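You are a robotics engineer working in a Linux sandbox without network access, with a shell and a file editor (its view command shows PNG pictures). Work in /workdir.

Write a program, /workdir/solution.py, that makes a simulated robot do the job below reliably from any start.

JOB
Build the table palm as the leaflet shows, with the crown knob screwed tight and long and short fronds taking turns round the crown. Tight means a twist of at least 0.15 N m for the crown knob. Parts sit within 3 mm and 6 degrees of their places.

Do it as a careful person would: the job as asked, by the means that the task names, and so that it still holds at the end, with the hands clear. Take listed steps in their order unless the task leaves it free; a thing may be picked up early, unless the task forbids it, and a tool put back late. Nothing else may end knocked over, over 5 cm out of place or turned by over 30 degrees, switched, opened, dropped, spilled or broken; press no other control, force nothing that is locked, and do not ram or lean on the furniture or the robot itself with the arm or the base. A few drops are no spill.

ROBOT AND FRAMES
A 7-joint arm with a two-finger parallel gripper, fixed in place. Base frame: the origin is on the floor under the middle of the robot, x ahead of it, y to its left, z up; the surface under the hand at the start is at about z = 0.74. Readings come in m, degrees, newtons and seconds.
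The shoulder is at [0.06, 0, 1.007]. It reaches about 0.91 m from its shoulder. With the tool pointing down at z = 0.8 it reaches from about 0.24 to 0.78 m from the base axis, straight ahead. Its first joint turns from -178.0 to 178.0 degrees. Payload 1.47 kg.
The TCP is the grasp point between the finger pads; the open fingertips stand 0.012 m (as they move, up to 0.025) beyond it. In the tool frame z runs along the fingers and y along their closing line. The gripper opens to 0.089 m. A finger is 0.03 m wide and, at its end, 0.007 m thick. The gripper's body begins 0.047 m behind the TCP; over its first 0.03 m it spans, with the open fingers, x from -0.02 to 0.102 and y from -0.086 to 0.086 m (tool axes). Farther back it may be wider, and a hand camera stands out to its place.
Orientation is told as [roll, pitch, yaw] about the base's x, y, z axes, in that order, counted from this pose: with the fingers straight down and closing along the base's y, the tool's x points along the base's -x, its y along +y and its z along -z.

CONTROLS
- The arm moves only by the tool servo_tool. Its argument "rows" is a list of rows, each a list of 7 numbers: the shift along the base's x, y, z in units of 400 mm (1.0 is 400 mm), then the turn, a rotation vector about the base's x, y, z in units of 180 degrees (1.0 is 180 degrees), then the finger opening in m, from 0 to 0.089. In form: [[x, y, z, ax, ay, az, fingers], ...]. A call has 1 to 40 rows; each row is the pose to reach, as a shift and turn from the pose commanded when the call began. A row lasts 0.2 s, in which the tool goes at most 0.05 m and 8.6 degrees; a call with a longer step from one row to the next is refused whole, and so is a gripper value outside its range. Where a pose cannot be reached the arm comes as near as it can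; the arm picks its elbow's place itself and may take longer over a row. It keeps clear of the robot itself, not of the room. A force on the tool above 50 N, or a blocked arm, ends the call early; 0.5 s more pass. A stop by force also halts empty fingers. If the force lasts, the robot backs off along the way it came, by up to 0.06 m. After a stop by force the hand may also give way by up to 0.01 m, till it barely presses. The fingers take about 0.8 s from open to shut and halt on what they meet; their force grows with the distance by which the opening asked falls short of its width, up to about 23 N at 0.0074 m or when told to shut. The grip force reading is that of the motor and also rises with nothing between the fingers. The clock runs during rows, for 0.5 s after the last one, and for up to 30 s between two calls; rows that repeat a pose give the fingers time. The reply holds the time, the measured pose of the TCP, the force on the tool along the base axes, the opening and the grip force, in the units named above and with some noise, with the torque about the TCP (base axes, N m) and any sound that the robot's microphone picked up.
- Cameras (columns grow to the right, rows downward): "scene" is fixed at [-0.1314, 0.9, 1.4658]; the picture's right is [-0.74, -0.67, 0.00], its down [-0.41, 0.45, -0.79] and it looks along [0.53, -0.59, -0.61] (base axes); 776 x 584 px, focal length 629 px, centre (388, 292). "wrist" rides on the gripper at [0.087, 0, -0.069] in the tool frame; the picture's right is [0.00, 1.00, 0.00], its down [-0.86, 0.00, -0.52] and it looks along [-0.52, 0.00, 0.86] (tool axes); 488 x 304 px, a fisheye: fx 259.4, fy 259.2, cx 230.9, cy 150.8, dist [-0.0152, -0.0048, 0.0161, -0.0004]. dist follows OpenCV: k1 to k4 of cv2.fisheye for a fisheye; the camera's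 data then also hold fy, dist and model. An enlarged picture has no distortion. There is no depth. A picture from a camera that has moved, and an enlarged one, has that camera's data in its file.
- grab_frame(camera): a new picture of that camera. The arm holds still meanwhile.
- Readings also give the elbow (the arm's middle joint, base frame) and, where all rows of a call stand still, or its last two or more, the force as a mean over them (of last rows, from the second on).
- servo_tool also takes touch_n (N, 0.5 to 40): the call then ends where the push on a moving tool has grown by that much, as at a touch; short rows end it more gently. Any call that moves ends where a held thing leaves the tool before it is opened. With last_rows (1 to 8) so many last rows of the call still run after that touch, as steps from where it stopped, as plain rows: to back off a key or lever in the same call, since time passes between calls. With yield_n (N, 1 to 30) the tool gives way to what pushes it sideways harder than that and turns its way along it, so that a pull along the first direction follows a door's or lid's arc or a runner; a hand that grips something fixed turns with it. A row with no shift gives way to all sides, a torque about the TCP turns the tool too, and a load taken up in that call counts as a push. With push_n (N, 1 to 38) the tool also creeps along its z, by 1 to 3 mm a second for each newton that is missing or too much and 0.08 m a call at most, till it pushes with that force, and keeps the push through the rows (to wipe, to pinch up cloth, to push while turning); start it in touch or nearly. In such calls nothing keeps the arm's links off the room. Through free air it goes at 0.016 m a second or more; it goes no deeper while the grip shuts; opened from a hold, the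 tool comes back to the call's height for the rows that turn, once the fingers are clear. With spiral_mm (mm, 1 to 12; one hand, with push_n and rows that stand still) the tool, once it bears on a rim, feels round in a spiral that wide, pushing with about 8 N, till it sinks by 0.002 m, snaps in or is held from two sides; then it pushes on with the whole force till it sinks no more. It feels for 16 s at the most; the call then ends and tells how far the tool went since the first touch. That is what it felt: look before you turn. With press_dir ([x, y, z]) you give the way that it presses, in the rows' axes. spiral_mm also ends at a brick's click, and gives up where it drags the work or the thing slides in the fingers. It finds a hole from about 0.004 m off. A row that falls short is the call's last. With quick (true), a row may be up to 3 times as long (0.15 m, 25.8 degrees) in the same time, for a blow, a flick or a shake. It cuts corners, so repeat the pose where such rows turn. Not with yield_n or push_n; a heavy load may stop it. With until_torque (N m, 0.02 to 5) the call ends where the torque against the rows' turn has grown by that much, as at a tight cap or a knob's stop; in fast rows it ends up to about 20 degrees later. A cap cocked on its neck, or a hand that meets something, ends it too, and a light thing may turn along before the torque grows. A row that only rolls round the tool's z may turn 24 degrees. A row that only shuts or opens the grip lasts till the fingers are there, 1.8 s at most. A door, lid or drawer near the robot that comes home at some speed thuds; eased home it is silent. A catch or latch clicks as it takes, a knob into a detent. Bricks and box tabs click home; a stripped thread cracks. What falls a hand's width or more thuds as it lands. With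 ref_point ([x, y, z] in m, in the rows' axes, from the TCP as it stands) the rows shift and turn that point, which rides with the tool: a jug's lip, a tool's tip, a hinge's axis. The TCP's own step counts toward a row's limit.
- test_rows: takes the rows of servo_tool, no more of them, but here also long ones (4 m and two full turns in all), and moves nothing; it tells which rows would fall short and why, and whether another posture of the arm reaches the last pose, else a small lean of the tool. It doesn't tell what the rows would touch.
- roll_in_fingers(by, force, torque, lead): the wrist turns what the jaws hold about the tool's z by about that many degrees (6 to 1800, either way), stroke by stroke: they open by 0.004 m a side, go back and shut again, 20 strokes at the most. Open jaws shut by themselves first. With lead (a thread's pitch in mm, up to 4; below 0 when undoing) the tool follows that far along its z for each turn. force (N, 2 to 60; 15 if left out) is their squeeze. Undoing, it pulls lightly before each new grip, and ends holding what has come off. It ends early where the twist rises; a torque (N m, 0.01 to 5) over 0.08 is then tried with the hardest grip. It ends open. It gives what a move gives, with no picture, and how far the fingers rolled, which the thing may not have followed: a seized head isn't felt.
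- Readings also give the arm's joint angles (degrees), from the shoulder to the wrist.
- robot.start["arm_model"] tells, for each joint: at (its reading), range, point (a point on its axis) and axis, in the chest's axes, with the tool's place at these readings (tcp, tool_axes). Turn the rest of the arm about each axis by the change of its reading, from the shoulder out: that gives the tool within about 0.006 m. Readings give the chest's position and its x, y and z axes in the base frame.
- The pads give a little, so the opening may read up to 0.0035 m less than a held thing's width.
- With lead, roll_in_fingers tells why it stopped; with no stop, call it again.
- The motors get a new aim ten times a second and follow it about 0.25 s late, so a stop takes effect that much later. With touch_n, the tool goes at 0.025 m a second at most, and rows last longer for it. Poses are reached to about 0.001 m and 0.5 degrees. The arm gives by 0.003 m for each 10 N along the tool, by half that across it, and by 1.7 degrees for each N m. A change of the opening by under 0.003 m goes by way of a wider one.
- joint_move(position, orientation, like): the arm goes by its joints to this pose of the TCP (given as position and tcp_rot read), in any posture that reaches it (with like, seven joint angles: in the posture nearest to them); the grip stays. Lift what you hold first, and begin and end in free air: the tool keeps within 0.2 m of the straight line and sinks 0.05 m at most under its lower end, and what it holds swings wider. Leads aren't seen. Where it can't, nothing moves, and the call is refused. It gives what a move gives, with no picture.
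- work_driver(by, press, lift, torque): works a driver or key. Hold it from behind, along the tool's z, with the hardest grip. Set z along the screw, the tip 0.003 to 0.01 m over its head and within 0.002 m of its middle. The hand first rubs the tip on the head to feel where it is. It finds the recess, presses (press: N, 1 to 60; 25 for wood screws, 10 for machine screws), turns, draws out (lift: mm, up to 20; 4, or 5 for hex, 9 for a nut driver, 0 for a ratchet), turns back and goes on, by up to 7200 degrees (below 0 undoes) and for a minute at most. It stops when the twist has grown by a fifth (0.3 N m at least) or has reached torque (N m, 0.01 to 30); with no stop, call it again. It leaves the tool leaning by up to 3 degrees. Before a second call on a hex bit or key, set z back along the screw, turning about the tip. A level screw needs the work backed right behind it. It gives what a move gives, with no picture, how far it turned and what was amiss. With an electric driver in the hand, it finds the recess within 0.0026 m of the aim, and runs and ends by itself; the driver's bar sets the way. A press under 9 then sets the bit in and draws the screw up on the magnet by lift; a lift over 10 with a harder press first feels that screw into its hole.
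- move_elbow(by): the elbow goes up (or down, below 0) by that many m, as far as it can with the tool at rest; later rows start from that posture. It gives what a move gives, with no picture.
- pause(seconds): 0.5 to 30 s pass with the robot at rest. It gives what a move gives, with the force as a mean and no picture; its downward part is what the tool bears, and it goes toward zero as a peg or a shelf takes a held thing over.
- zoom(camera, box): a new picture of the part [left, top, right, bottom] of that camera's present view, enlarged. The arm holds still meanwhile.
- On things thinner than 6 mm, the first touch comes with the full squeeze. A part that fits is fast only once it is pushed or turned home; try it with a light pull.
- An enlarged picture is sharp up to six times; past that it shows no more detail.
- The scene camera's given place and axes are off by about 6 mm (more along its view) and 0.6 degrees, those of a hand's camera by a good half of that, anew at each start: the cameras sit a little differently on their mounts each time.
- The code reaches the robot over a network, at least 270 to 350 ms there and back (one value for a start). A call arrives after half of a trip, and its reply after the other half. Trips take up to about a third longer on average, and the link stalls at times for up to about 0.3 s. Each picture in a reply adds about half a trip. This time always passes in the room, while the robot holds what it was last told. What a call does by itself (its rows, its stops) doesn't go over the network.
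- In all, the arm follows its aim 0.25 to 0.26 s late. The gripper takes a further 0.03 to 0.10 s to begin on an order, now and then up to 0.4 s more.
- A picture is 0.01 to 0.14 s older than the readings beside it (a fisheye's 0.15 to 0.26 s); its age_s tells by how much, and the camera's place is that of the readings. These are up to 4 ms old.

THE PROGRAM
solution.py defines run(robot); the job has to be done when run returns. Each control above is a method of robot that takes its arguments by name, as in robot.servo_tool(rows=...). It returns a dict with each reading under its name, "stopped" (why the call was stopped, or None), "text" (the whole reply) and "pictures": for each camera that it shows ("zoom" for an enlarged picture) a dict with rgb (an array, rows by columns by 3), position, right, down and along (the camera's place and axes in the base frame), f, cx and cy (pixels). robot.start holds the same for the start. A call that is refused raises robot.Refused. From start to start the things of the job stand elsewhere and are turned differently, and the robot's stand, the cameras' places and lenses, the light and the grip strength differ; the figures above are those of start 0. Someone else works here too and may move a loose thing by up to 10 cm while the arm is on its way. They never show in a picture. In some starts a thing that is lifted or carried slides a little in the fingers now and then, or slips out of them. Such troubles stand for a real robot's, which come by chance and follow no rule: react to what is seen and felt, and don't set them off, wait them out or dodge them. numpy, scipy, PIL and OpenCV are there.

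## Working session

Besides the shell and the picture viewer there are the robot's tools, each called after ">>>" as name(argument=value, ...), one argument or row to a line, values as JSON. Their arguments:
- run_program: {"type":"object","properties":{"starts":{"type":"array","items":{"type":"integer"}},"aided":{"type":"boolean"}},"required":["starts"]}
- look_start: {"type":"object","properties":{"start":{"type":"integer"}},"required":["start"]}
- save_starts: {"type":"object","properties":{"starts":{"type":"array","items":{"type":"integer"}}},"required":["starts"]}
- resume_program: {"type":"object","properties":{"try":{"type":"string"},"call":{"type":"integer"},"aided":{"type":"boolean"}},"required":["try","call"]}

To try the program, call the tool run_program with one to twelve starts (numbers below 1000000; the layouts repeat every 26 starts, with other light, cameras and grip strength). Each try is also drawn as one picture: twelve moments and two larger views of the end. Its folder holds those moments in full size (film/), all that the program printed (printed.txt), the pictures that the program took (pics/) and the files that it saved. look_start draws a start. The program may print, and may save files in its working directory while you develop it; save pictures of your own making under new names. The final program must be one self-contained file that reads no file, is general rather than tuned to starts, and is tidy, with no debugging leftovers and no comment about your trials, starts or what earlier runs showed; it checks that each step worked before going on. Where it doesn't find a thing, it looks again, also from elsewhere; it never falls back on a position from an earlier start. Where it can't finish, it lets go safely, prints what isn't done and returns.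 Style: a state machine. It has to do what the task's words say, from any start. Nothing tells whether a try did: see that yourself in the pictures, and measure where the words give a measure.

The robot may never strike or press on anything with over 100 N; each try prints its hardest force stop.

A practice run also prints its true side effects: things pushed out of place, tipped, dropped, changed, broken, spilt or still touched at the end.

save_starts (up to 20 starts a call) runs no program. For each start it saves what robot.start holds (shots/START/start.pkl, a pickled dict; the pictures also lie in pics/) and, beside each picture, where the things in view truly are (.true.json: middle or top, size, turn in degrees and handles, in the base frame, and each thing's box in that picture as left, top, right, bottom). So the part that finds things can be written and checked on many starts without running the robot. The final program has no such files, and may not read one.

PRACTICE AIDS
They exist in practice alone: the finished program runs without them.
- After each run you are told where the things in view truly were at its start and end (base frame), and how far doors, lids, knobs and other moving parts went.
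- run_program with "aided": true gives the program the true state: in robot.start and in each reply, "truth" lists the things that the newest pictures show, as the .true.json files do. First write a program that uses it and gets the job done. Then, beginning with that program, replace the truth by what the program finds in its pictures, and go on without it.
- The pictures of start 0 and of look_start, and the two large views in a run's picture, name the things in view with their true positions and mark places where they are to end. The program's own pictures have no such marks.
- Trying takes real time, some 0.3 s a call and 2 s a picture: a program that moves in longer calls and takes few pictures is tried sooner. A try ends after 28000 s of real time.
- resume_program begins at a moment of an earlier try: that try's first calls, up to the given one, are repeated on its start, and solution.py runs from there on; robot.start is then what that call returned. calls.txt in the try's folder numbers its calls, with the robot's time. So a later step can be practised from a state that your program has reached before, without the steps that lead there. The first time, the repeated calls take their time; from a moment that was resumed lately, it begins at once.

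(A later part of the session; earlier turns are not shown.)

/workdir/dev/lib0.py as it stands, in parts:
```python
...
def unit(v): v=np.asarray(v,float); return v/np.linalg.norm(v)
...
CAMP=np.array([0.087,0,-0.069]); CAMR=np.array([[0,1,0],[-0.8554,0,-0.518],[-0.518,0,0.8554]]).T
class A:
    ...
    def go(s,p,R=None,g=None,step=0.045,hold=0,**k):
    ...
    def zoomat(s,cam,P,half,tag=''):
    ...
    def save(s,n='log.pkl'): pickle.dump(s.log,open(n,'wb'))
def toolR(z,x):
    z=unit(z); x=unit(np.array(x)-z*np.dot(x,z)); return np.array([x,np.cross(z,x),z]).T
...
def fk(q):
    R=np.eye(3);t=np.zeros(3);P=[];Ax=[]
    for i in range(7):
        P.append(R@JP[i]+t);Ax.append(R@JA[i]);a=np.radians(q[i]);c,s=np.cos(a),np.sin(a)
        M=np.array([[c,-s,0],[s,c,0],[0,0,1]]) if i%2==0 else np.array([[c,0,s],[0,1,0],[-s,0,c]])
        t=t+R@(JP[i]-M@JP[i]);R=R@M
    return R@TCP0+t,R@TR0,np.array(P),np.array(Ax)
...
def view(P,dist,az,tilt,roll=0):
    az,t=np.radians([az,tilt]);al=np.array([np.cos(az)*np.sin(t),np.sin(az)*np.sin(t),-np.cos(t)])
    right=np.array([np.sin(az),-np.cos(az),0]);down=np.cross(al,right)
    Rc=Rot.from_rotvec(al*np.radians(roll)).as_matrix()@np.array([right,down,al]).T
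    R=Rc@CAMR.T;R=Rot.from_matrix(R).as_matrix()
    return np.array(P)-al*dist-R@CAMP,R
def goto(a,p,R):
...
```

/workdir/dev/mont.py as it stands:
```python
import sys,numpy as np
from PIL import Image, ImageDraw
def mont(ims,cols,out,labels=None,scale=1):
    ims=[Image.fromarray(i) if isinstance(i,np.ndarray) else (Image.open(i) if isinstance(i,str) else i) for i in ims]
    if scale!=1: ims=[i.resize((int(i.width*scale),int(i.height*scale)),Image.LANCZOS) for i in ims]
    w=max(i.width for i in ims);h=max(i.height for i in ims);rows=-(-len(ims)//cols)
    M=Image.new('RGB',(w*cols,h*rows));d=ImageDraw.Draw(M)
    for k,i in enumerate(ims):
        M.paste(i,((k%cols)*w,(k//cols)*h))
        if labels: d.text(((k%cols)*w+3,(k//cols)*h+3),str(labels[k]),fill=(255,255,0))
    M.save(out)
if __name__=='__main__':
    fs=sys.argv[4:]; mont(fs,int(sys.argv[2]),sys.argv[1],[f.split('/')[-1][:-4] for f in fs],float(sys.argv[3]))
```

View /tmp/a.png

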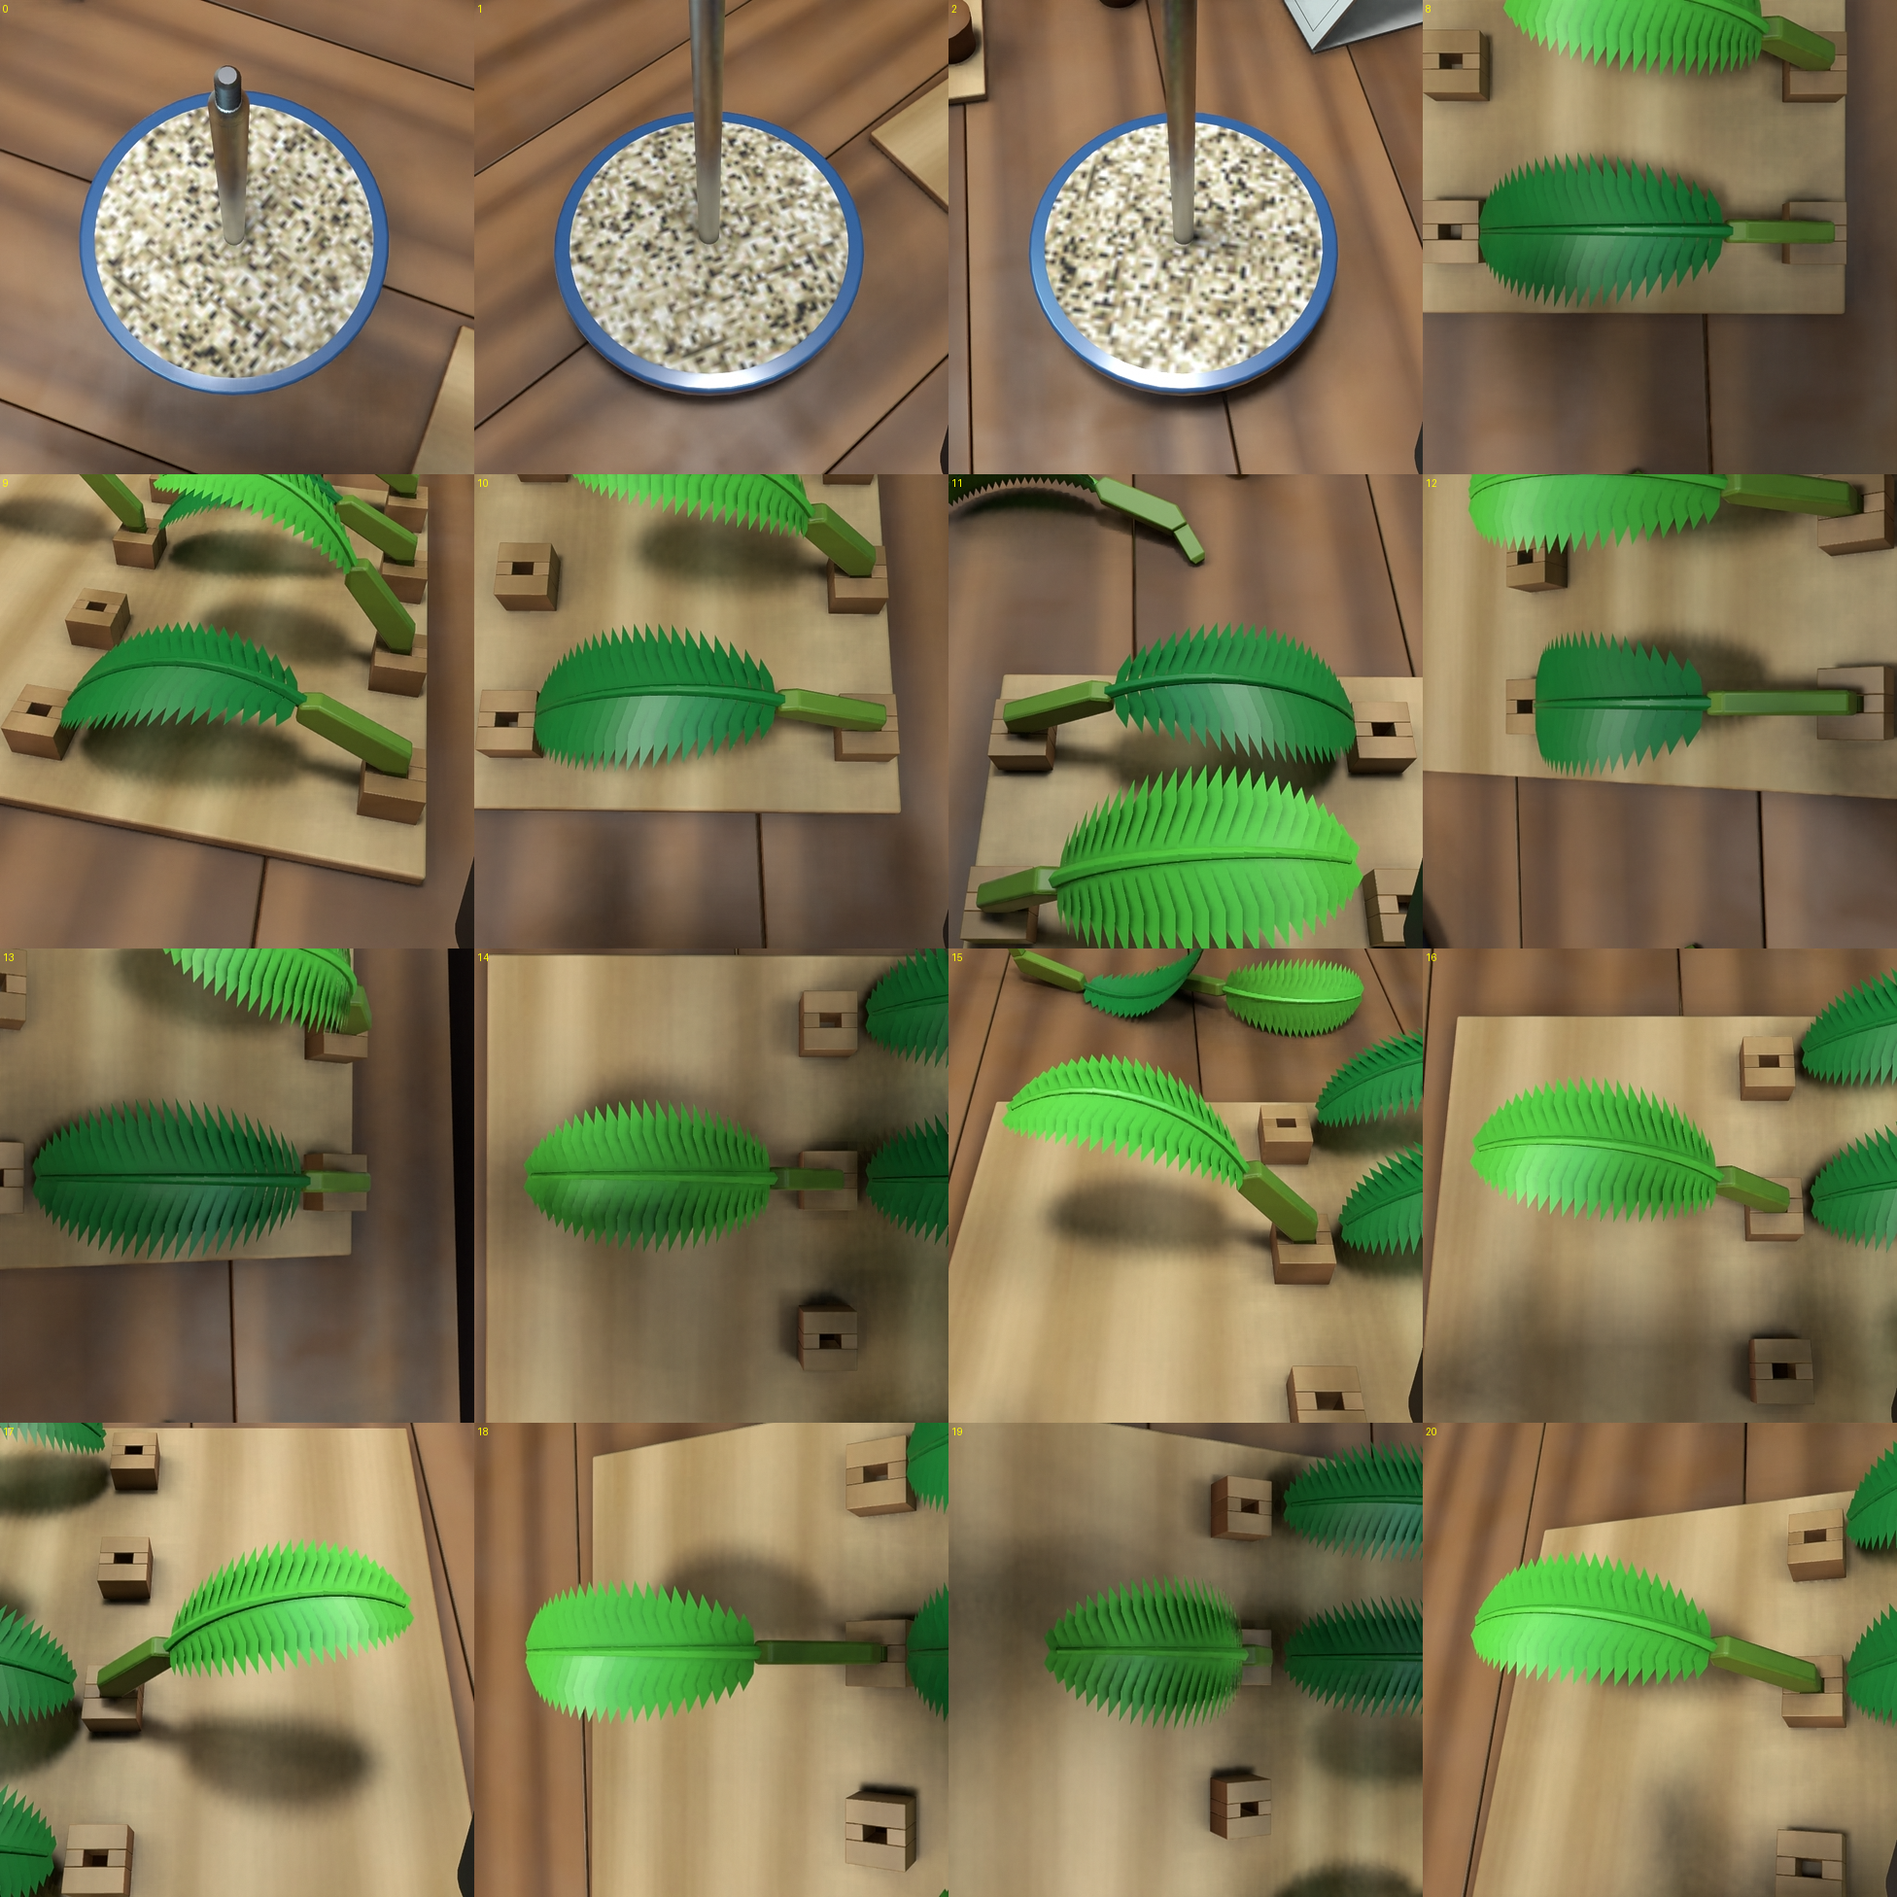

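```bash
cd /workdir; cat > dev/cal0.py <<'E'
import pickle,sys,numpy as np,cv2
sys.path.insert(0,'dev')
from lib0 import *
from scipy.optimize import least_squares
np.set_printoptions(precision=4,suppress=True,linewidth=200)
L=pickle.load(open(sys.argv[1],'rb'))
V=[e for e in L if e['tag']=='pot']
pot=np.array(V[0]['truth'][0]['centre'] if V[0]['truth'] else [0.567,0.175,0])
pot=np.array([0.567,0.175,0.778])
def cam(e,mode,x):
    w=e['pic']
    if mode==0: C=np.array(w['position']);R=np.array([w['right'],w['down'],w['along']]).T
    else: C=e['p']+e['R']@CAMP;R=e['R']@CAMR
    R=Rot.from_matrix(R).as_matrix()
    return C+R@x[:3],R@Rot.from_rotvec(x[3:6]).as_matrix()
def rect(e,z):
    C,R=cam(e,0,np.zeros(6));w=e['pic'];K=np.array([[w['f'],0,w['cx']],[0,w['f'],w['cy']],[0,0,1]])
    s=0.0003;H=K@R.T@np.array([[s,0,pot[0]-0.075-C[0]],[0,s,pot[1]-0.075-C[1]],[0,0,z-C[2]]])
    return cv2.warpPerspective(cv2.cvtColor(w['rgb'],cv2.COLOR_RGB2GRAY),H,(500,500),flags=cv2.WARP_INVERSE_MAP|cv2.INTER_CUBIC),H
Rs=[rect(e,0.778) for e in V]
pts=np.array([(x,y) for x in range(70,440,30) for y in range(70,440,30) if 30<np.hypot(x-250,y-250)<185],np.float32)
obs=[]
for k,(im,H) in enumerate(Rs):
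    for j,(x,y) in enumerate(pts.astype(int)):
        if k==0: q=np.array([x,y],float)
        else:
            t=Rs[0][0][y-14:y+15,x-14:x+15];s=im[y-45:y+46,x-45:x+46]
            m=cv2.matchTemplate(s,t,cv2.TM_CCOEFF_NORMED);_,mv,_,(i,jj)=cv2.minMaxLoc(m)
            if mv<0.8 or not(0<i<62 and 0<jj<62): continue
            dx=(m[jj,i-1]-m[jj,i+1])/(2*(m[jj,i-1]+m[jj,i+1]-2*mv));dy=(m[jj-1,i]-m[jj+1,i])/(2*(m[jj-1,i]+m[jj+1,i]-2*mv))
            q=np.array([x+i-31+dx,y+jj-31+dy])
        u=H@np.r_[q,1];obs.append((k,j,*(u[:2]/u[2])))
obs=np.array(obs);print(len(obs),np.bincount(obs[:,0].astype(int)))
kk=obs[:,0].astype(int);jj=obs[:,1].astype(int)
def res(x,mode,off,full=False):
    P=np.zeros((len(obs),2))
    for k,e in enumerate(V):
        C,R=cam(e,mode,x);w=e['pic'];m=kk==k
        d=(R@np.c_[(obs[m,2]+off-w['cx'])/w['f']/(1+x[7]),(obs[m,3]+off-w['cy'])/w['f']/(1+x[7]),np.ones(m.sum())].T).T
        P[m]=(C+d*((x[6]-C[2])/d[:,2:]))[:,:2]
    M=np.array([np.bincount(jj,P[:,0]),np.bincount(jj,P[:,1])]).T/np.bincount(jj)[:,None]
    r=(P-M[jj])*1000
    return r if full else np.r_[r.ravel(),x[7]*FW]
for FW in (1e6,0):
 for mode in (0,1):
  for off in (0,0.5):
    s=least_squares(res,[0,0,0,0,0,0,0.778,0],args=(mode,off),loss='soft_l1',f_scale=0.2,x_scale=1e-3)
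    r=res(s.x,mode,off,True)
    print(mode,off,s.x[:3]*1000,np.degrees(s.x[3:6]),s.x[6:],'rms',np.sqrt((r**2).mean()),np.array([r[kk==k].mean(0) for k in range(len(V))]).round(2).tolist())
E
python3 dev/cal0.py runs/004_start0/log.pkl
```

```text
827 [116  97  96  99 112 112  97  98]
0 0 [1.7965 3.6142 6.5203] [ 0.3577 -0.0146 -0.0814] [0.7782 0.    ] rms 0.4383472590635246 [[0.04, 0.2], [-0.11, -0.03], [-0.08, -0.0], [-0.02, -0.06], [0.06, -0.03], [0.06, -0.01], [-0.0, -0.01], [0.03, -0.09]]
0 0.5 [1.5529 3.3811 6.4024] [ 0.358  -0.0136 -0.0513] [0.7782 0.    ] rms 0.43815912103703203 [[0.04, 0.21], [-0.11, -0.04], [-0.09, 0.0], [-0.02, -0.06], [0.05, -0.03], [0.06, -0.02], [-0.0, -0.01], [0.03, -0.09]]
1 0 [1.7265 4.5376 6.4328] [0.5045 0.0055 0.6788] [0.7777 0.    ] rms 0.4491895841771943 [[-0.09, 0.13], [-0.04, -0.22], [-0.09, -0.25], [-0.06, 0.14], [0.1, 0.08], [0.11, 0.12], [-0.01, -0.06], [0.07, 0.01]]
1 0.5 [1.4833 4.3049 6.278 ] [0.5054 0.007  0.7145] [0.7777 0.    ] rms 0.44884553370029984 [[-0.09, 0.13], [-0.04, -0.22], [-0.1, -0.25], [-0.06, 0.14], [0.09, 0.08], [0.12, 0.11], [-0.0, -0.06], [0.07, 0.01]]
0 0 [1.7627 3.6355 6.2716] [ 0.364  -0.0132 -0.1011] [0.7781 0.0104] rms 0.43389151723808417 [[0.06, 0.2], [-0.1, -0.03], [-0.08, -0.02], [-0.03, -0.07], [0.04, -0.02], [0.05, 0.01], [0.01, -0.01], [0.02, -0.11]]
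0 0.5 [1.5195 3.4033 6.1494] [ 0.3641 -0.0119 -0.072 ] [0.7781 0.0106] rms 0.43358101697429313 [[0.06, 0.21], [-0.1, -0.03], [-0.08, -0.01], [-0.03, -0.06], [0.04, -0.02], [0.05, 0.0], [0.01, -0.01], [0.02, -0.11]]
1 0 [1.6862 4.5431 6.1563] [0.5074 0.0081 0.6626] [0.7777 0.0106] rms 0.4448218035277901 [[-0.07, 0.12], [-0.03, -0.21], [-0.09, -0.27], [-0.07, 0.13], [0.08, 0.09], [0.1, 0.14], [0.01, -0.07], [0.06, -0.01]]
1 0.5 [1.4465 4.3137 6.009 ] [0.5084 0.0094 0.6989] [0.7777 0.0105] rms 0.44452628823429635 [[-0.07, 0.13], [-0.03, -0.22], [-0.09, -0.26], [-0.07, 0.14], [0.07, 0.09], [0.11, 0.13], [0.01, -0.07], [0.06, -0.01]]
```

```bash
cd /workdir; sed -n '1,/^kk=/p' dev/cal0.py > dev/cal1.py; cat >> dev/cal1.py <<'E'
def res(x,mode,off,full=False):
    Cs=np.zeros((len(obs),3));D=np.zeros((len(obs),3))
    for k,e in enumerate(V):
        C,R=cam(e,mode,x);w=e['pic'];m=kk==k
        d=(R@np.c_[(obs[m,2]+off-w['cx'])/w['f']/(1+x[6]),(obs[m,3]+off-w['cy'])/w['f']/(1+x[6]),np.ones(m.sum())].T).T
        D[m]=d/np.linalg.norm(d,axis=1)[:,None];Cs[m]=C
    Q=np.eye(3)-D[:,:,None]*D[:,None,:]
    A_=np.zeros((len(pts),3,3))+1e-9*np.eye(3);b=np.zeros((len(pts),3))
    np.add.at(A_,jj,Q);np.add.at(b,jj,(Q@Cs[:,:,None])[:,:,0])
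    X=np.linalg.solve(A_,b[:,:,None])[:,:,0]
    r=(Q@(X[jj]-Cs)[:,:,None])[:,:,0]*1000
    return (r,X) if full else np.r_[r.ravel(),x[6]*FW]
for FW in (1e6,0):
 for mode in (0,1):
  for off in (0,0.5):
    s=least_squares(res,[0,0,0,0,0,0,0],args=(mode,off),loss='soft_l1',f_scale=0.1,x_scale=1e-3)
    r,X=res(s.x,mode,off,True)
    print(mode,off,s.x[:3]*1000,np.degrees(s.x[3:6]),s.x[6:],'rms',np.sqrt((r**2).mean()),np.array([r[kk==k].mean(0) for k in range(len(V))]).round(2).tolist())
    if mode==0 and off and FW:
        rad=np.hypot(*(X[:,:2]-pot[:2]).T);o=np.argsort(rad)[::8];print(np.c_[rad,X[:,2]][o].T)
E
python3 dev/cal1.py runs/004_start0/log.pkl
```

```text
827 [116  97  96  99 112 112  97  98]
0 0 [1.7798 3.5958 6.1713] [ 0.3546 -0.0096 -0.2093] [0.] rms 0.2761819041965565 [[-0.06, -0.2, -0.04], [0.1, 0.03, 0.03], [0.08, 0.02, 0.02], [-0.02, 0.05, 0.0], [-0.03, 0.04, -0.01], [-0.0, 0.02, 0.01], [-0.02, 0.02, 0.02], [-0.04, 0.05, -0.01]]
0 0.5 [1.535  3.3589 6.1734] [ 0.3544 -0.0087 -0.179 ] [0.] rms 0.27597954725553586 [[-0.06, -0.21, -0.04], [0.1, 0.03, 0.03], [0.08, 0.02, 0.02], [-0.02, 0.04, 0.0], [-0.02, 0.03, -0.01], [-0.0, 0.03, 0.0], [-0.02, 0.02, 0.02], [-0.04, 0.05, -0.01]]
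[[0.0101 0.0183 0.0221 0.0273 0.0299 0.0339 0.0363 0.0383 0.0418 0.0441 0.0462 0.0476 0.05   0.0521 0.055 ]
 [0.7785 0.7781 0.7782 0.7782 0.7761 0.778  0.7782 0.7782 0.7782 0.7796 0.7782 0.7781 0.778  0.7782 0.7782]]
1 0 [1.7602 4.5827 5.8994] [ 0.512  -0.0021  0.8135] [0.] rms 0.2846930906727429 [[0.05, -0.14, -0.02], [0.04, 0.21, -0.05], [0.08, 0.2, 0.1], [0.03, -0.14, 0.01], [-0.05, -0.05, -0.04], [-0.04, -0.08, -0.03], [-0.02, 0.07, 0.03], [-0.08, -0.02, 0.01]]
1 0.5 [1.5108 4.3477 5.8255] [0.5128 0.0004 0.8553] [0.] rms 0.28428532016064817 [[0.04, -0.14, -0.02], [0.04, 0.21, -0.05], [0.08, 0.2, 0.1], [0.03, -0.14, 0.01], [-0.05, -0.05, -0.04], [-0.04, -0.07, -0.04], [-0.02, 0.07, 0.03], [-0.08, -0.03, 0.01]]
0 0 [1.7597 3.6189 5.9324] [ 0.3606 -0.0095 -0.2205] [0.0077] rms 0.27430477493988054 [[-0.07, -0.2, -0.04], [0.1, 0.03, 0.03], [0.07, 0.03, 0.02], [-0.01, 0.05, -0.0], [-0.01, 0.03, -0.01], [0.01, 0.01, 0.01], [-0.03, 0.03, 0.02], [-0.03, 0.06, -0.02]]
0 0.5 [1.5151 3.3824 5.9355] [ 0.3602 -0.0084 -0.1902] [0.0079] rms 0.2740548443529484 [[-0.07, -0.2, -0.04], [0.1, 0.03, 0.02], [0.08, 0.02, 0.02], [-0.01, 0.05, -0.0], [-0.01, 0.03, -0.0], [0.0, 0.02, 0.0], [-0.03, 0.03, 0.02], [-0.03, 0.06, -0.02]]
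1 0 [1.7204 4.5897 5.4789] [0.5148 0.0005 0.8042] [0.011] rms 0.282252441386236 [[0.03, -0.14, -0.02], [0.04, 0.2, -0.05], [0.07, 0.21, 0.1], [0.04, -0.13, 0.01], [-0.04, -0.06, -0.04], [-0.03, -0.1, -0.04], [-0.03, 0.08, 0.03], [-0.07, -0.01, 0.01]]
1 0.5 [1.4775 4.3589 5.4313] [0.5158 0.0025 0.8457] [0.0104] rms 0.2819470789380335 [[0.03, -0.14, -0.02], [0.04, 0.2, -0.05], [0.08, 0.21, 0.1], [0.04, -0.13, 0.01], [-0.03, -0.06, -0.03], [-0.03, -0.09, -0.04], [-0.03, 0.08, 0.03], [-0.07, -0.01, 0.01]]
```

```bash
cd /workdir; cat > dev/kin1.py <<'E'
import pickle,sys,numpy as np
sys.path.insert(0,'dev')
from lib0 import *
np.set_printoptions(precision=3,suppress=True,linewidth=200)
L=pickle.load(open('runs/004_start0/log.pkl','rb'))
A_=[];b=[];b2=[];A2=[]
for e in L:
    w=e['pic'];C=np.array(w['position']);R=Rot.from_matrix(np.array([w['right'],w['down'],w['along']]).T@CAMR.T).as_matrix()
    pt=C-R@CAMP
    d=np.r_[(pt-e['p'])*1000,Rot.from_matrix(R@e['R'].T).as_rotvec()*300]
    pp,RR,P,Ax=fk(e['q'])
    d2=np.r_[(pt-pp)*1000,Rot.from_matrix(R@RR.T).as_rotvec()*300]
    J=np.vstack([np.cross(Ax,pp-P).T*1000,300*Ax.T])*np.pi/180
    Z=np.zeros((3,3))
    A_.append(np.c_[J,np.block([[R,Z],[Z,R]])]);b.append(d);b2.append(d2)
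    print(e['p'],d,d2,e['q'])
A_=np.vstack(A_)
for bb in (b,b2):
    bb=np.concatenate(bb);x=np.linalg.lstsq(A_,bb,rcond=1e-3)[0];print(x,bb.reshape(-1,6).std(0),(bb-A_@x).reshape(-1,6).std(0))
E
python3 dev/kin1.py
```

```text
[0.496 0.148 0.989] [-0.089 -0.831  0.138 -0.152 -0.658 -0.463] [-0.354 -0.821 -0.108 -0.224 -0.621 -0.133] [ 20.  -22.6  -1.  155.1   3.1   6.   -3.9]
[0.476 0.252 0.942] [-0.105 -0.843  0.116 -0.069 -0.43   0.02 ] [-0.273 -0.137  0.36   0.143 -0.543 -0.009] [ 42.7   8.6  10.9 123.3 -62.7  71.7 128.3]
[0.548 0.059 0.94 ] [ 0.244 -0.878 -0.284  0.339 -0.338  0.117] [-0.284 -0.47  -0.342  0.364 -0.218  0.06 ] [   2.2   11.   -18.4  120.8   63.    74.3 -129.5]
[0.604 0.189 1.006] [-0.022 -1.285  0.224 -0.266 -0.395 -0.494] [ 0.226 -1.452 -0.165 -0.332 -0.377 -0.529] [ 20.9  10.7  -1.9 100.5   0.6  57.5  -1.5]
[0.473 0.18  0.9  ] [ 0.01  -0.718 -0.182 -0.349 -0.605 -0.305] [-0.249 -0.655 -0.36  -0.535 -0.472 -0.156] [ 29.2  -6.8   6.6 146.6 -80.3  38.7 160.7]
[0.5   0.117 0.899] [ 0.284 -1.5   -0.217  0.361 -0.426 -0.079] [ 0.159 -1.185 -0.005  0.002 -0.589  0.054] [   4.5   -5.3   -2.5  145.2   79.7   40.5 -161.4]
[0.6   0.146 1.014] [-0.14  -0.652 -0.04  -0.368 -0.266 -0.064] [-0.461  0.433 -0.615 -0.117 -0.438  0.062] [22.2 11.2 -3.9 97.3 -9.8 65.8 62.1]
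[0.574 0.218 1.014] [ 0.19  -1.336  0.109 -0.016 -0.263 -0.365] [ 0.181 -1.413  0.367  0.357 -0.443 -0.578] [ 15.1  11.3   4.7  97.2   9.5  66.2 -63.7]
[0.345 0.065 0.922] [ 0.221 -0.613  0.05  -0.504 -0.659 -0.026] [-0.012 -0.509 -0.101 -0.5   -0.072  0.009] [ 18.9 -19.1  12.4 145.1 -23.   72.7 132.8]
[0.328 0.128 0.848] [ 0.089 -0.779  0.16  -0.15  -0.186 -0.297] [ 0.082 -0.394  0.093 -0.222 -0.617  0.218] [ 34.2  24.3  24.5 128.4 -44.6  99.2 166.9]
[0.345 0.093 0.886] [ 0.188 -0.387  0.105 -0.805 -0.327 -0.171] [ 0.634 -0.627  0.377 -0.325 -0.645 -0.254] [ 21.4  -1.1  20.8 138.  -31.7  80.5 149.9]
[ 0.338 -0.059  0.872] [ 0.169 -0.96  -0.052 -0.182 -0.309  0.108] [ 0.054 -1.024 -0.004 -0.018 -0.371  0.025] [ -42.4    2.4   -1.1  141.8   39.1   82.7 -154. ]
[0.278 0.068 0.902] [-0.191 -0.208  0.007 -0.038 -0.576 -0.059] [ 0.067 -0.359  0.093 -0.238 -0.824 -0.01 ] [ 45.3 -43.3  10.8 169.9 -35.7  69.5 171. ]
[0.403 0.059 0.908] [ 0.077 -0.522 -0.219 -0.632 -0.602 -0.078] [ 0.056 -0.417 -0.551 -0.597 -0.469 -0.023] [ 34.5   8.  -12.2 119.6 -17.5  87.3 112.9]
[ 0.466 -0.071  0.933] [ 0.407 -0.2   -0.107 -0.685 -0.364  0.016] [ 0.259 -0.188 -0.338 -0.664 -0.304  0.29 ] [ 24.8  -6.2 -19.2 132.2 -37.   64.1 117.7]
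[ 0.472 -0.006  0.866] [ 0.173 -0.693 -0.084 -0.104 -0.404 -0.013] [ 0.263 -0.886 -0.047 -0.201 -0.264 -0.243] [ 40.9  26.9 -13.6 119.7 -50.9  86.2 148.2]
[ 0.467 -0.041  0.903] [-0.014 -0.516 -0.077 -0.821 -0.169 -0.182] [ 0.476 -0.439  0.129 -0.296 -0.582  0.054] [ 32.3   4.1 -16.5 130.5 -45.7  70.4 133.7]
[ 0.461 -0.193  0.887] [ 0.267 -1.004 -0.058  0.202 -0.252 -0.118] [-0.051 -1.249 -0.554  0.358  0.029 -0.87 ] [ -43.4   29.7   -2.8   99.8   38.2   95.7 -146.7]
[ 0.399 -0.069  0.919] [ 0.059 -0.734  0.347 -0.359 -0.291 -0.486] [ 0.324 -0.725  0.248 -0.26  -0.344 -0.306] [-14.4 -37.1  16.5 167.5 -49.2  30.8 141.2]
[ 0.525 -0.074  0.922] [ 0.226 -0.309 -0.068 -0.589 -0.507 -0.065] [ 0.247  0.025 -0.256 -0.139 -0.433  0.134] [ -8.7  23.3  16.5  97.6 -33.   91.  102. ]
[ 0.428 -0.032  0.887] [ 0.117 -0.728 -0.206 -0.365 -0.355 -0.397] [ 0.069 -0.75  -0.361 -0.313 -0.212 -0.615] [ -0.5  -5.9  23.6 149.3 -63.8  63.7 164. ]
[-0.102 -0.043  0.012  0.008 -0.049 -0.008 -0.013 -0.347  0.152  0.084  0.113  0.349 -0.002] [0.153 0.338 0.16  0.331 0.147 0.188] [0.278 0.229 0.191 0.234 0.17  0.172]
[-0.12  -0.051  0.046  0.025 -0.05  -0.021 -0.001 -0.402  0.01   0.105  0.081  0.322 -0.   ] [0.269 0.463 0.299 0.29  0.198 0.292] [0.309 0.387 0.344 0.215 0.201 0.265]
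```

```bash
cd /workdir; cat > dev/rectlib.py <<'E'
import pickle,sys,numpy as np,cv2
sys.path.insert(0,'dev')
from lib0 import *
from mont import mont
np.set_printoptions(precision=4,suppress=True,linewidth=200)
X0=np.r_[np.array([1.535,3.359,6.173])/1000,np.radians([0.354,-0.009,-0.179])]
def cam(w,x=None):
    C=np.array(w['position']);R=Rot.from_matrix(np.array([w['right'],w['down'],w['along']]).T).as_matrix()
    if x is None: return C,R
    return C+R@x[:3],R@Rot.from_rotvec(x[3:6]).as_matrix()
def rect(w,x,o,ex,ey,xr,yr,s,step=0.01):
    C,R=cam(w,x);K=np.array([[w['f'],0,w['cx']-0.5],[0,w['f'],w['cy']-0.5],[0,0,1]])
    ex=np.array(ex,float);ey=np.array(ey,float)
    H=K@R.T@np.c_[ex*s,-ey*s,np.array(o)+ex*xr[0]+ey*yr[1]-C]
    W,Hh=int((xr[1]-xr[0])/s),int((yr[1]-yr[0])/s)
    im=cv2.warpPerspective(w['rgb'],H,(W,Hh),flags=cv2.WARP_INVERSE_MAP|cv2.INTER_CUBIC)
    if step:
        for a in np.arange(np.ceil(xr[0]/step),xr[1]/step)*step:
            u=int(round((a-xr[0])/s));cv2.putText(im,'%g'%round(a*1000),(u-8,Hh-4),0,0.35,(255,255,255))
            for b in np.arange(np.ceil(yr[0]/step),yr[1]/step)*step:
                v=int(round((yr[1]-b)/s));cv2.drawMarker(im,(u,v),(255,0,255),cv2.MARKER_CROSS,5)
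        for b in np.arange(np.ceil(yr[0]/step),yr[1]/step)*step:
            cv2.putText(im,'%g'%round(b*1000),(1,int((yr[1]-b)/s)+4),0,0.35,(255,255,255))
    return im
E
python3 - <<'E'
import sys;sys.path.insert(0,'dev')
from rectlib import *
L=pickle.load(open('runs/004_start0/log.pkl','rb'))
ex=[np.cos(np.radians(-2)),np.sin(np.radians(-2)),0]
ims=[rect(L[k]['pic'],X0,o,ex,[0,0,1],(-0.08,0.07),(0,0.115),0.0002) for k,o in ((9,[0.344,0.025,0.74]),(15,[0.466,-0.11,0.74]))]
ey=[-ex[1],ex[0],0]
ims+=[rect(L[k]['pic'],X0,o,ex,ey,(-0.08,0.07),(-0.03,0.085),0.0002) for k,o in ((8,[0.344,0.025,0.761]),(14,[0.466,-0.11,0.761]))]
mont(ims,2,'/tmp/a.png')
E
```

```text
(no output)
```

View /tmp/a.png

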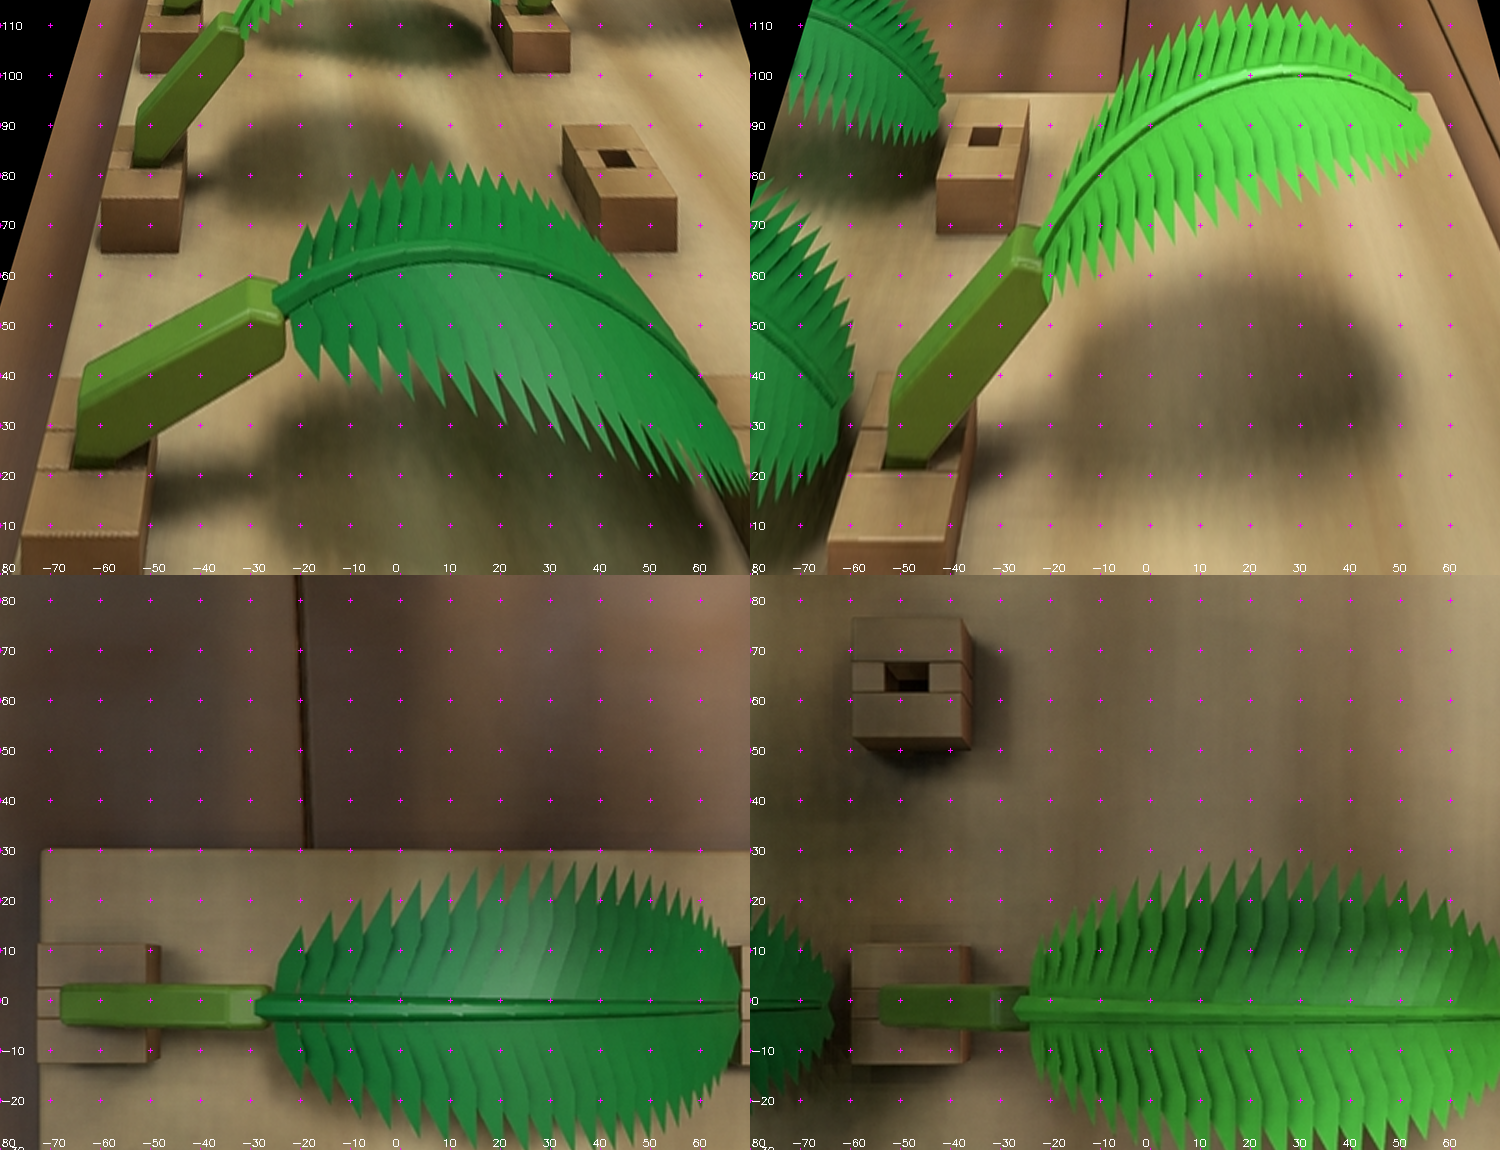

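```bash
cd /workdir; cat dev/lib0.py > solution.py; cat >> solution.py <<'E'
def run(robot):
    a=A(robot)
    c=robot.start['pictures']['scene']
    def ray(u,v,z):
        d=np.array([c['right'],c['down'],c['along']]).T@[(u-c['cx'])/c['f'],(v-c['cy'])/c['f'],1];return c['position']+d*(z-c['position'][2])/d[2]
    a.go([a.p[0],a.p[1],1.05])
    kn=ray(248,380,0.756);print(kn)
    for nm,P,h in (('knob',kn,0.03),('sec',[0.446,0.347,0.762],0.03),('foot',[0.361,0.423,0.761],0.036),('ring',[0.382,0.206,0.748],0.036),('tip',[0.567,0.175,0.95],0.03)):
        for az,tilt,dist in [(40,0,0.18),(40,55,0.2),(100,30,0.18)]:
            if nm=='tip': dist=0.16
            if nm=='ring': az-=60
            p,R=view(P,dist,az,tilt,0)
            if tilt>50: p,R=view(P,dist,az-90,tilt,180)
            if goto(a,p,R): a.zoomat('wrist',P,h,nm)
        a.go([a.p[0],a.p[1],1.05])
    ex=np.array([np.cos(np.radians(-2)),np.sin(np.radians(-2)),0])
    for nm,P in (('long',np.array([0.344,0.0245,0.74])+ex*-0.044+[0,0,0.039]),('short',np.array([0.466,-0.1105,0.74])+ex*-0.037+[0,0,0.043])):
        R=toolR([0,0,-1],ex);p=P+[0,0,0.014]
        a.g=0.03
        goto(a,p+[0,0,0.08],R);a.go(p,hold=1);a.zoomat('wrist',P,0.05,nm+'pre')
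        d=a.go(a.p,g=0,hold=2);print(d['opening'],d['grasp_force'],d['mean force'])
        a.zoomat('wrist',P,0.05,nm+'held')
        d=a.go(a.p+[0,0,0.03],step=0.01,hold=2);print(d['opening'],d['grasp_force'],d['mean force'],d['stopped'])
        a.go([a.p[0],a.p[1],1.1])
        S=np.array([0.12,0.58,1.15]);v=unit(S-c['position']);z=unit(np.array([0,0,-1.])-v*np.dot([0,0,-1],v))
        a.go([0.35,0.4,1.15]);
        print(goto(a,S,toolR(z,np.cross(v,z))))
        a.zoomat('scene',a.p+a.R@[0.03,0,0.005],0.085,nm+'side')
        a.zoomat('scene',a.p+a.R@[-0.01,0,0.025],0.04,nm+'side')
        for x in (-v,v):
            a.go(S,toolR(z,x) if 0 else Rot.from_rotvec(z*np.radians(88 if x is v else -88)).as_matrix()@toolR(z,np.cross(v,z)),hold=2)
            a.zoomat('scene',a.p+a.R@[0,0,0.02],0.045,nm+'edge')
            a.go(S,toolR(z,np.cross(v,z)))
        a.go([0.35,0.4,1.15]);a.go([p[0],p[1],1.1]);goto(a,p+[0,0,0.08],R);a.go(p+[0,0,0.025],hold=1)
        d=a.go(p,step=0.004,touch_n=4);print(d['text'].split('\n')[:8])
        a.go(a.p,g=0.03);a.go([a.p[0],a.p[1],1.0])
    a.save()
    print([(e['tag']) for e in a.log])
E
```

```text
(no output)
```

>>> run_program(
  starts=[0],
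)

```text
start 0: the program ran to its end; ended at 193 s after 100 calls; force stops 0; side effects: none; picture: runs/005_start0/film.png
truly, at the start (base frame, m): weighted palm pot middle [0.567, 0.175, 0.851], turned 162.0 degrees; trunk foot middle [0.361, 0.423, 0.761], turned 94.0 degrees; trunk section middle [0.446, 0.347, 0.761], turned -179.0 degrees; trunk section middle [0.557, 0.385, 0.753], turned 161.0 degrees; trunk section middle [0.318, 0.33, 0.761], turned -145.0 degrees; trunk section middle [0.243, 0.602, 0.753], turned -34.0 degrees; coconut ring middle [0.382, 0.206, 0.748], turned -93.0 degrees; slotted crown middle [0.275, 0.434, 0.757], turned 73.0 degrees; long frond middle [0.344, 0.025, 0.775], turned -2.0 degrees; short frond middle [0.292, 0.142, 0.75], turned -153.0 degrees; long frond middle [0.339, -0.105, 0.775], turned -2.0 degrees; short frond middle [0.329, -0.039, 0.794], turned -2.0 degrees; long frond middle [0.503, -0.313, 0.768], turned 157.0 degrees; short frond middle [0.412, -0.31, 0.752], turned -167.0 degrees; long frond middle [0.336, -0.17, 0.775], turned -2.0 degrees; short frond middle [0.466, -0.11, 0.794], turned -2.0 degrees
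truly, at the end (base frame, m): weighted palm pot middle [0.567, 0.175, 0.851], turned 162.0 degrees; trunk foot middle [0.361, 0.423, 0.761], turned 94.0 degrees; trunk section middle [0.446, 0.347, 0.761], turned -179.0 degrees; trunk section middle [0.557, 0.385, 0.753], turned 161.0 degrees; trunk section middle [0.318, 0.33, 0.761], turned -145.0 degrees; trunk section middle [0.243, 0.602, 0.753], turned -34.0 degrees; coconut ring middle [0.382, 0.206, 0.748], turned -93.0 degrees; slotted crown middle [0.275, 0.434, 0.757], turned 73.0 degrees; long frond middle [0.328, 0.029, 0.764], turned -2.0 degrees; short frond middle [0.292, 0.142, 0.75], turned -153.0 degrees; long frond middle [0.338, -0.106, 0.775], turned -2.0 degrees; short frond middle [0.328, -0.04, 0.794], turned -2.0 degrees; long frond middle [0.503, -0.313, 0.768], turned 157.0 degrees; short frond middle [0.412, -0.31, 0.752], turned -167.0 degrees; long frond middle [0.336, -0.17, 0.775], turned -2.0 degrees; short frond middle [0.481, -0.11, 0.76], turned -1.0 degrees
[0.49842906 0.52863436 0.756     ]
0.0083 22.9 [-0.13, 0.61, 0.31]
0.0083 22.6 [-0.46, -0.09, -0.08] None
True
['time: 140.2', 'position: [0.2995, 0.0271, 0.8078]', 'tcp_rot: [0.4, -0.1, 178.1]', 'wrist_force: [-0.8, 0.5, 1.1]', 'moment: [-0.01, 0.01, -0.05]', 'opening: 0.0083', 'grasp_force: 23.3', 'joint angles: [-17.6, -32.2, 31.7, 172.6, 26.0, 38.7, -9.0]']
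0.0081 22.4 [-0.54, -0.47, 0.13]
0.0081 22.9 [-0.13, 0.18, -0.11] None
True
['time: 189.7', 'position: [0.428, -0.1083, 0.8122]', 'tcp_rot: [-0.1, 0.2, 177.7]', 'wrist_force: [1.0, -0.4, 0.4]', 'moment: [-0.01, 0.02, 0.06]', 'opening: 0.0081', 'grasp_force: 23.0', 'joint angles: [-15.1, -0.2, -1.4, 146.3, 0.3, 33.7, -14.4]']
['knob', 'knob', 'sec', 'sec', 'sec', 'foot', 'foot', 'foot', 'ring', 'ring', 'tip', 'tip', 'tip', 'longpre', 'longheld', 'longside', 'longside', 'longedge', 'longedge', 'shortpre', 'shortheld', 'shortside', 'shortside', 'shortedge', 'shortedge']
```

```bash
cd /workdir; python3 - <<'E'
import sys;sys.path.insert(0,'dev')
from rectlib import *
L=pickle.load(open('runs/005_start0/log.pkl','rb'))
mont([e['pic']['rgb'] for e in L[:15]+L[19:21]],5,'/tmp/a.png',[str(i)+e['tag'] for i,e in enumerate(L[:15]+L[19:21])],0.7)
ims=[]
for k in (15,21):
    e=L[k];ims.append(rect(e['pic'],None,e['p'],e['R'][:,0],-e['R'][:,2],(-0.04,0.12),(-0.06,0.06),0.0002))
for k in (16,22):
    e=L[k];ims.append(rect(e['pic'],None,e['p'],e['R'][:,0],-e['R'][:,2],(-0.04,0.04),(-0.06,0.0),0.0001,0.005))
mont(ims,2,'/tmp/b.png')
E
```

```text
(no output)
```

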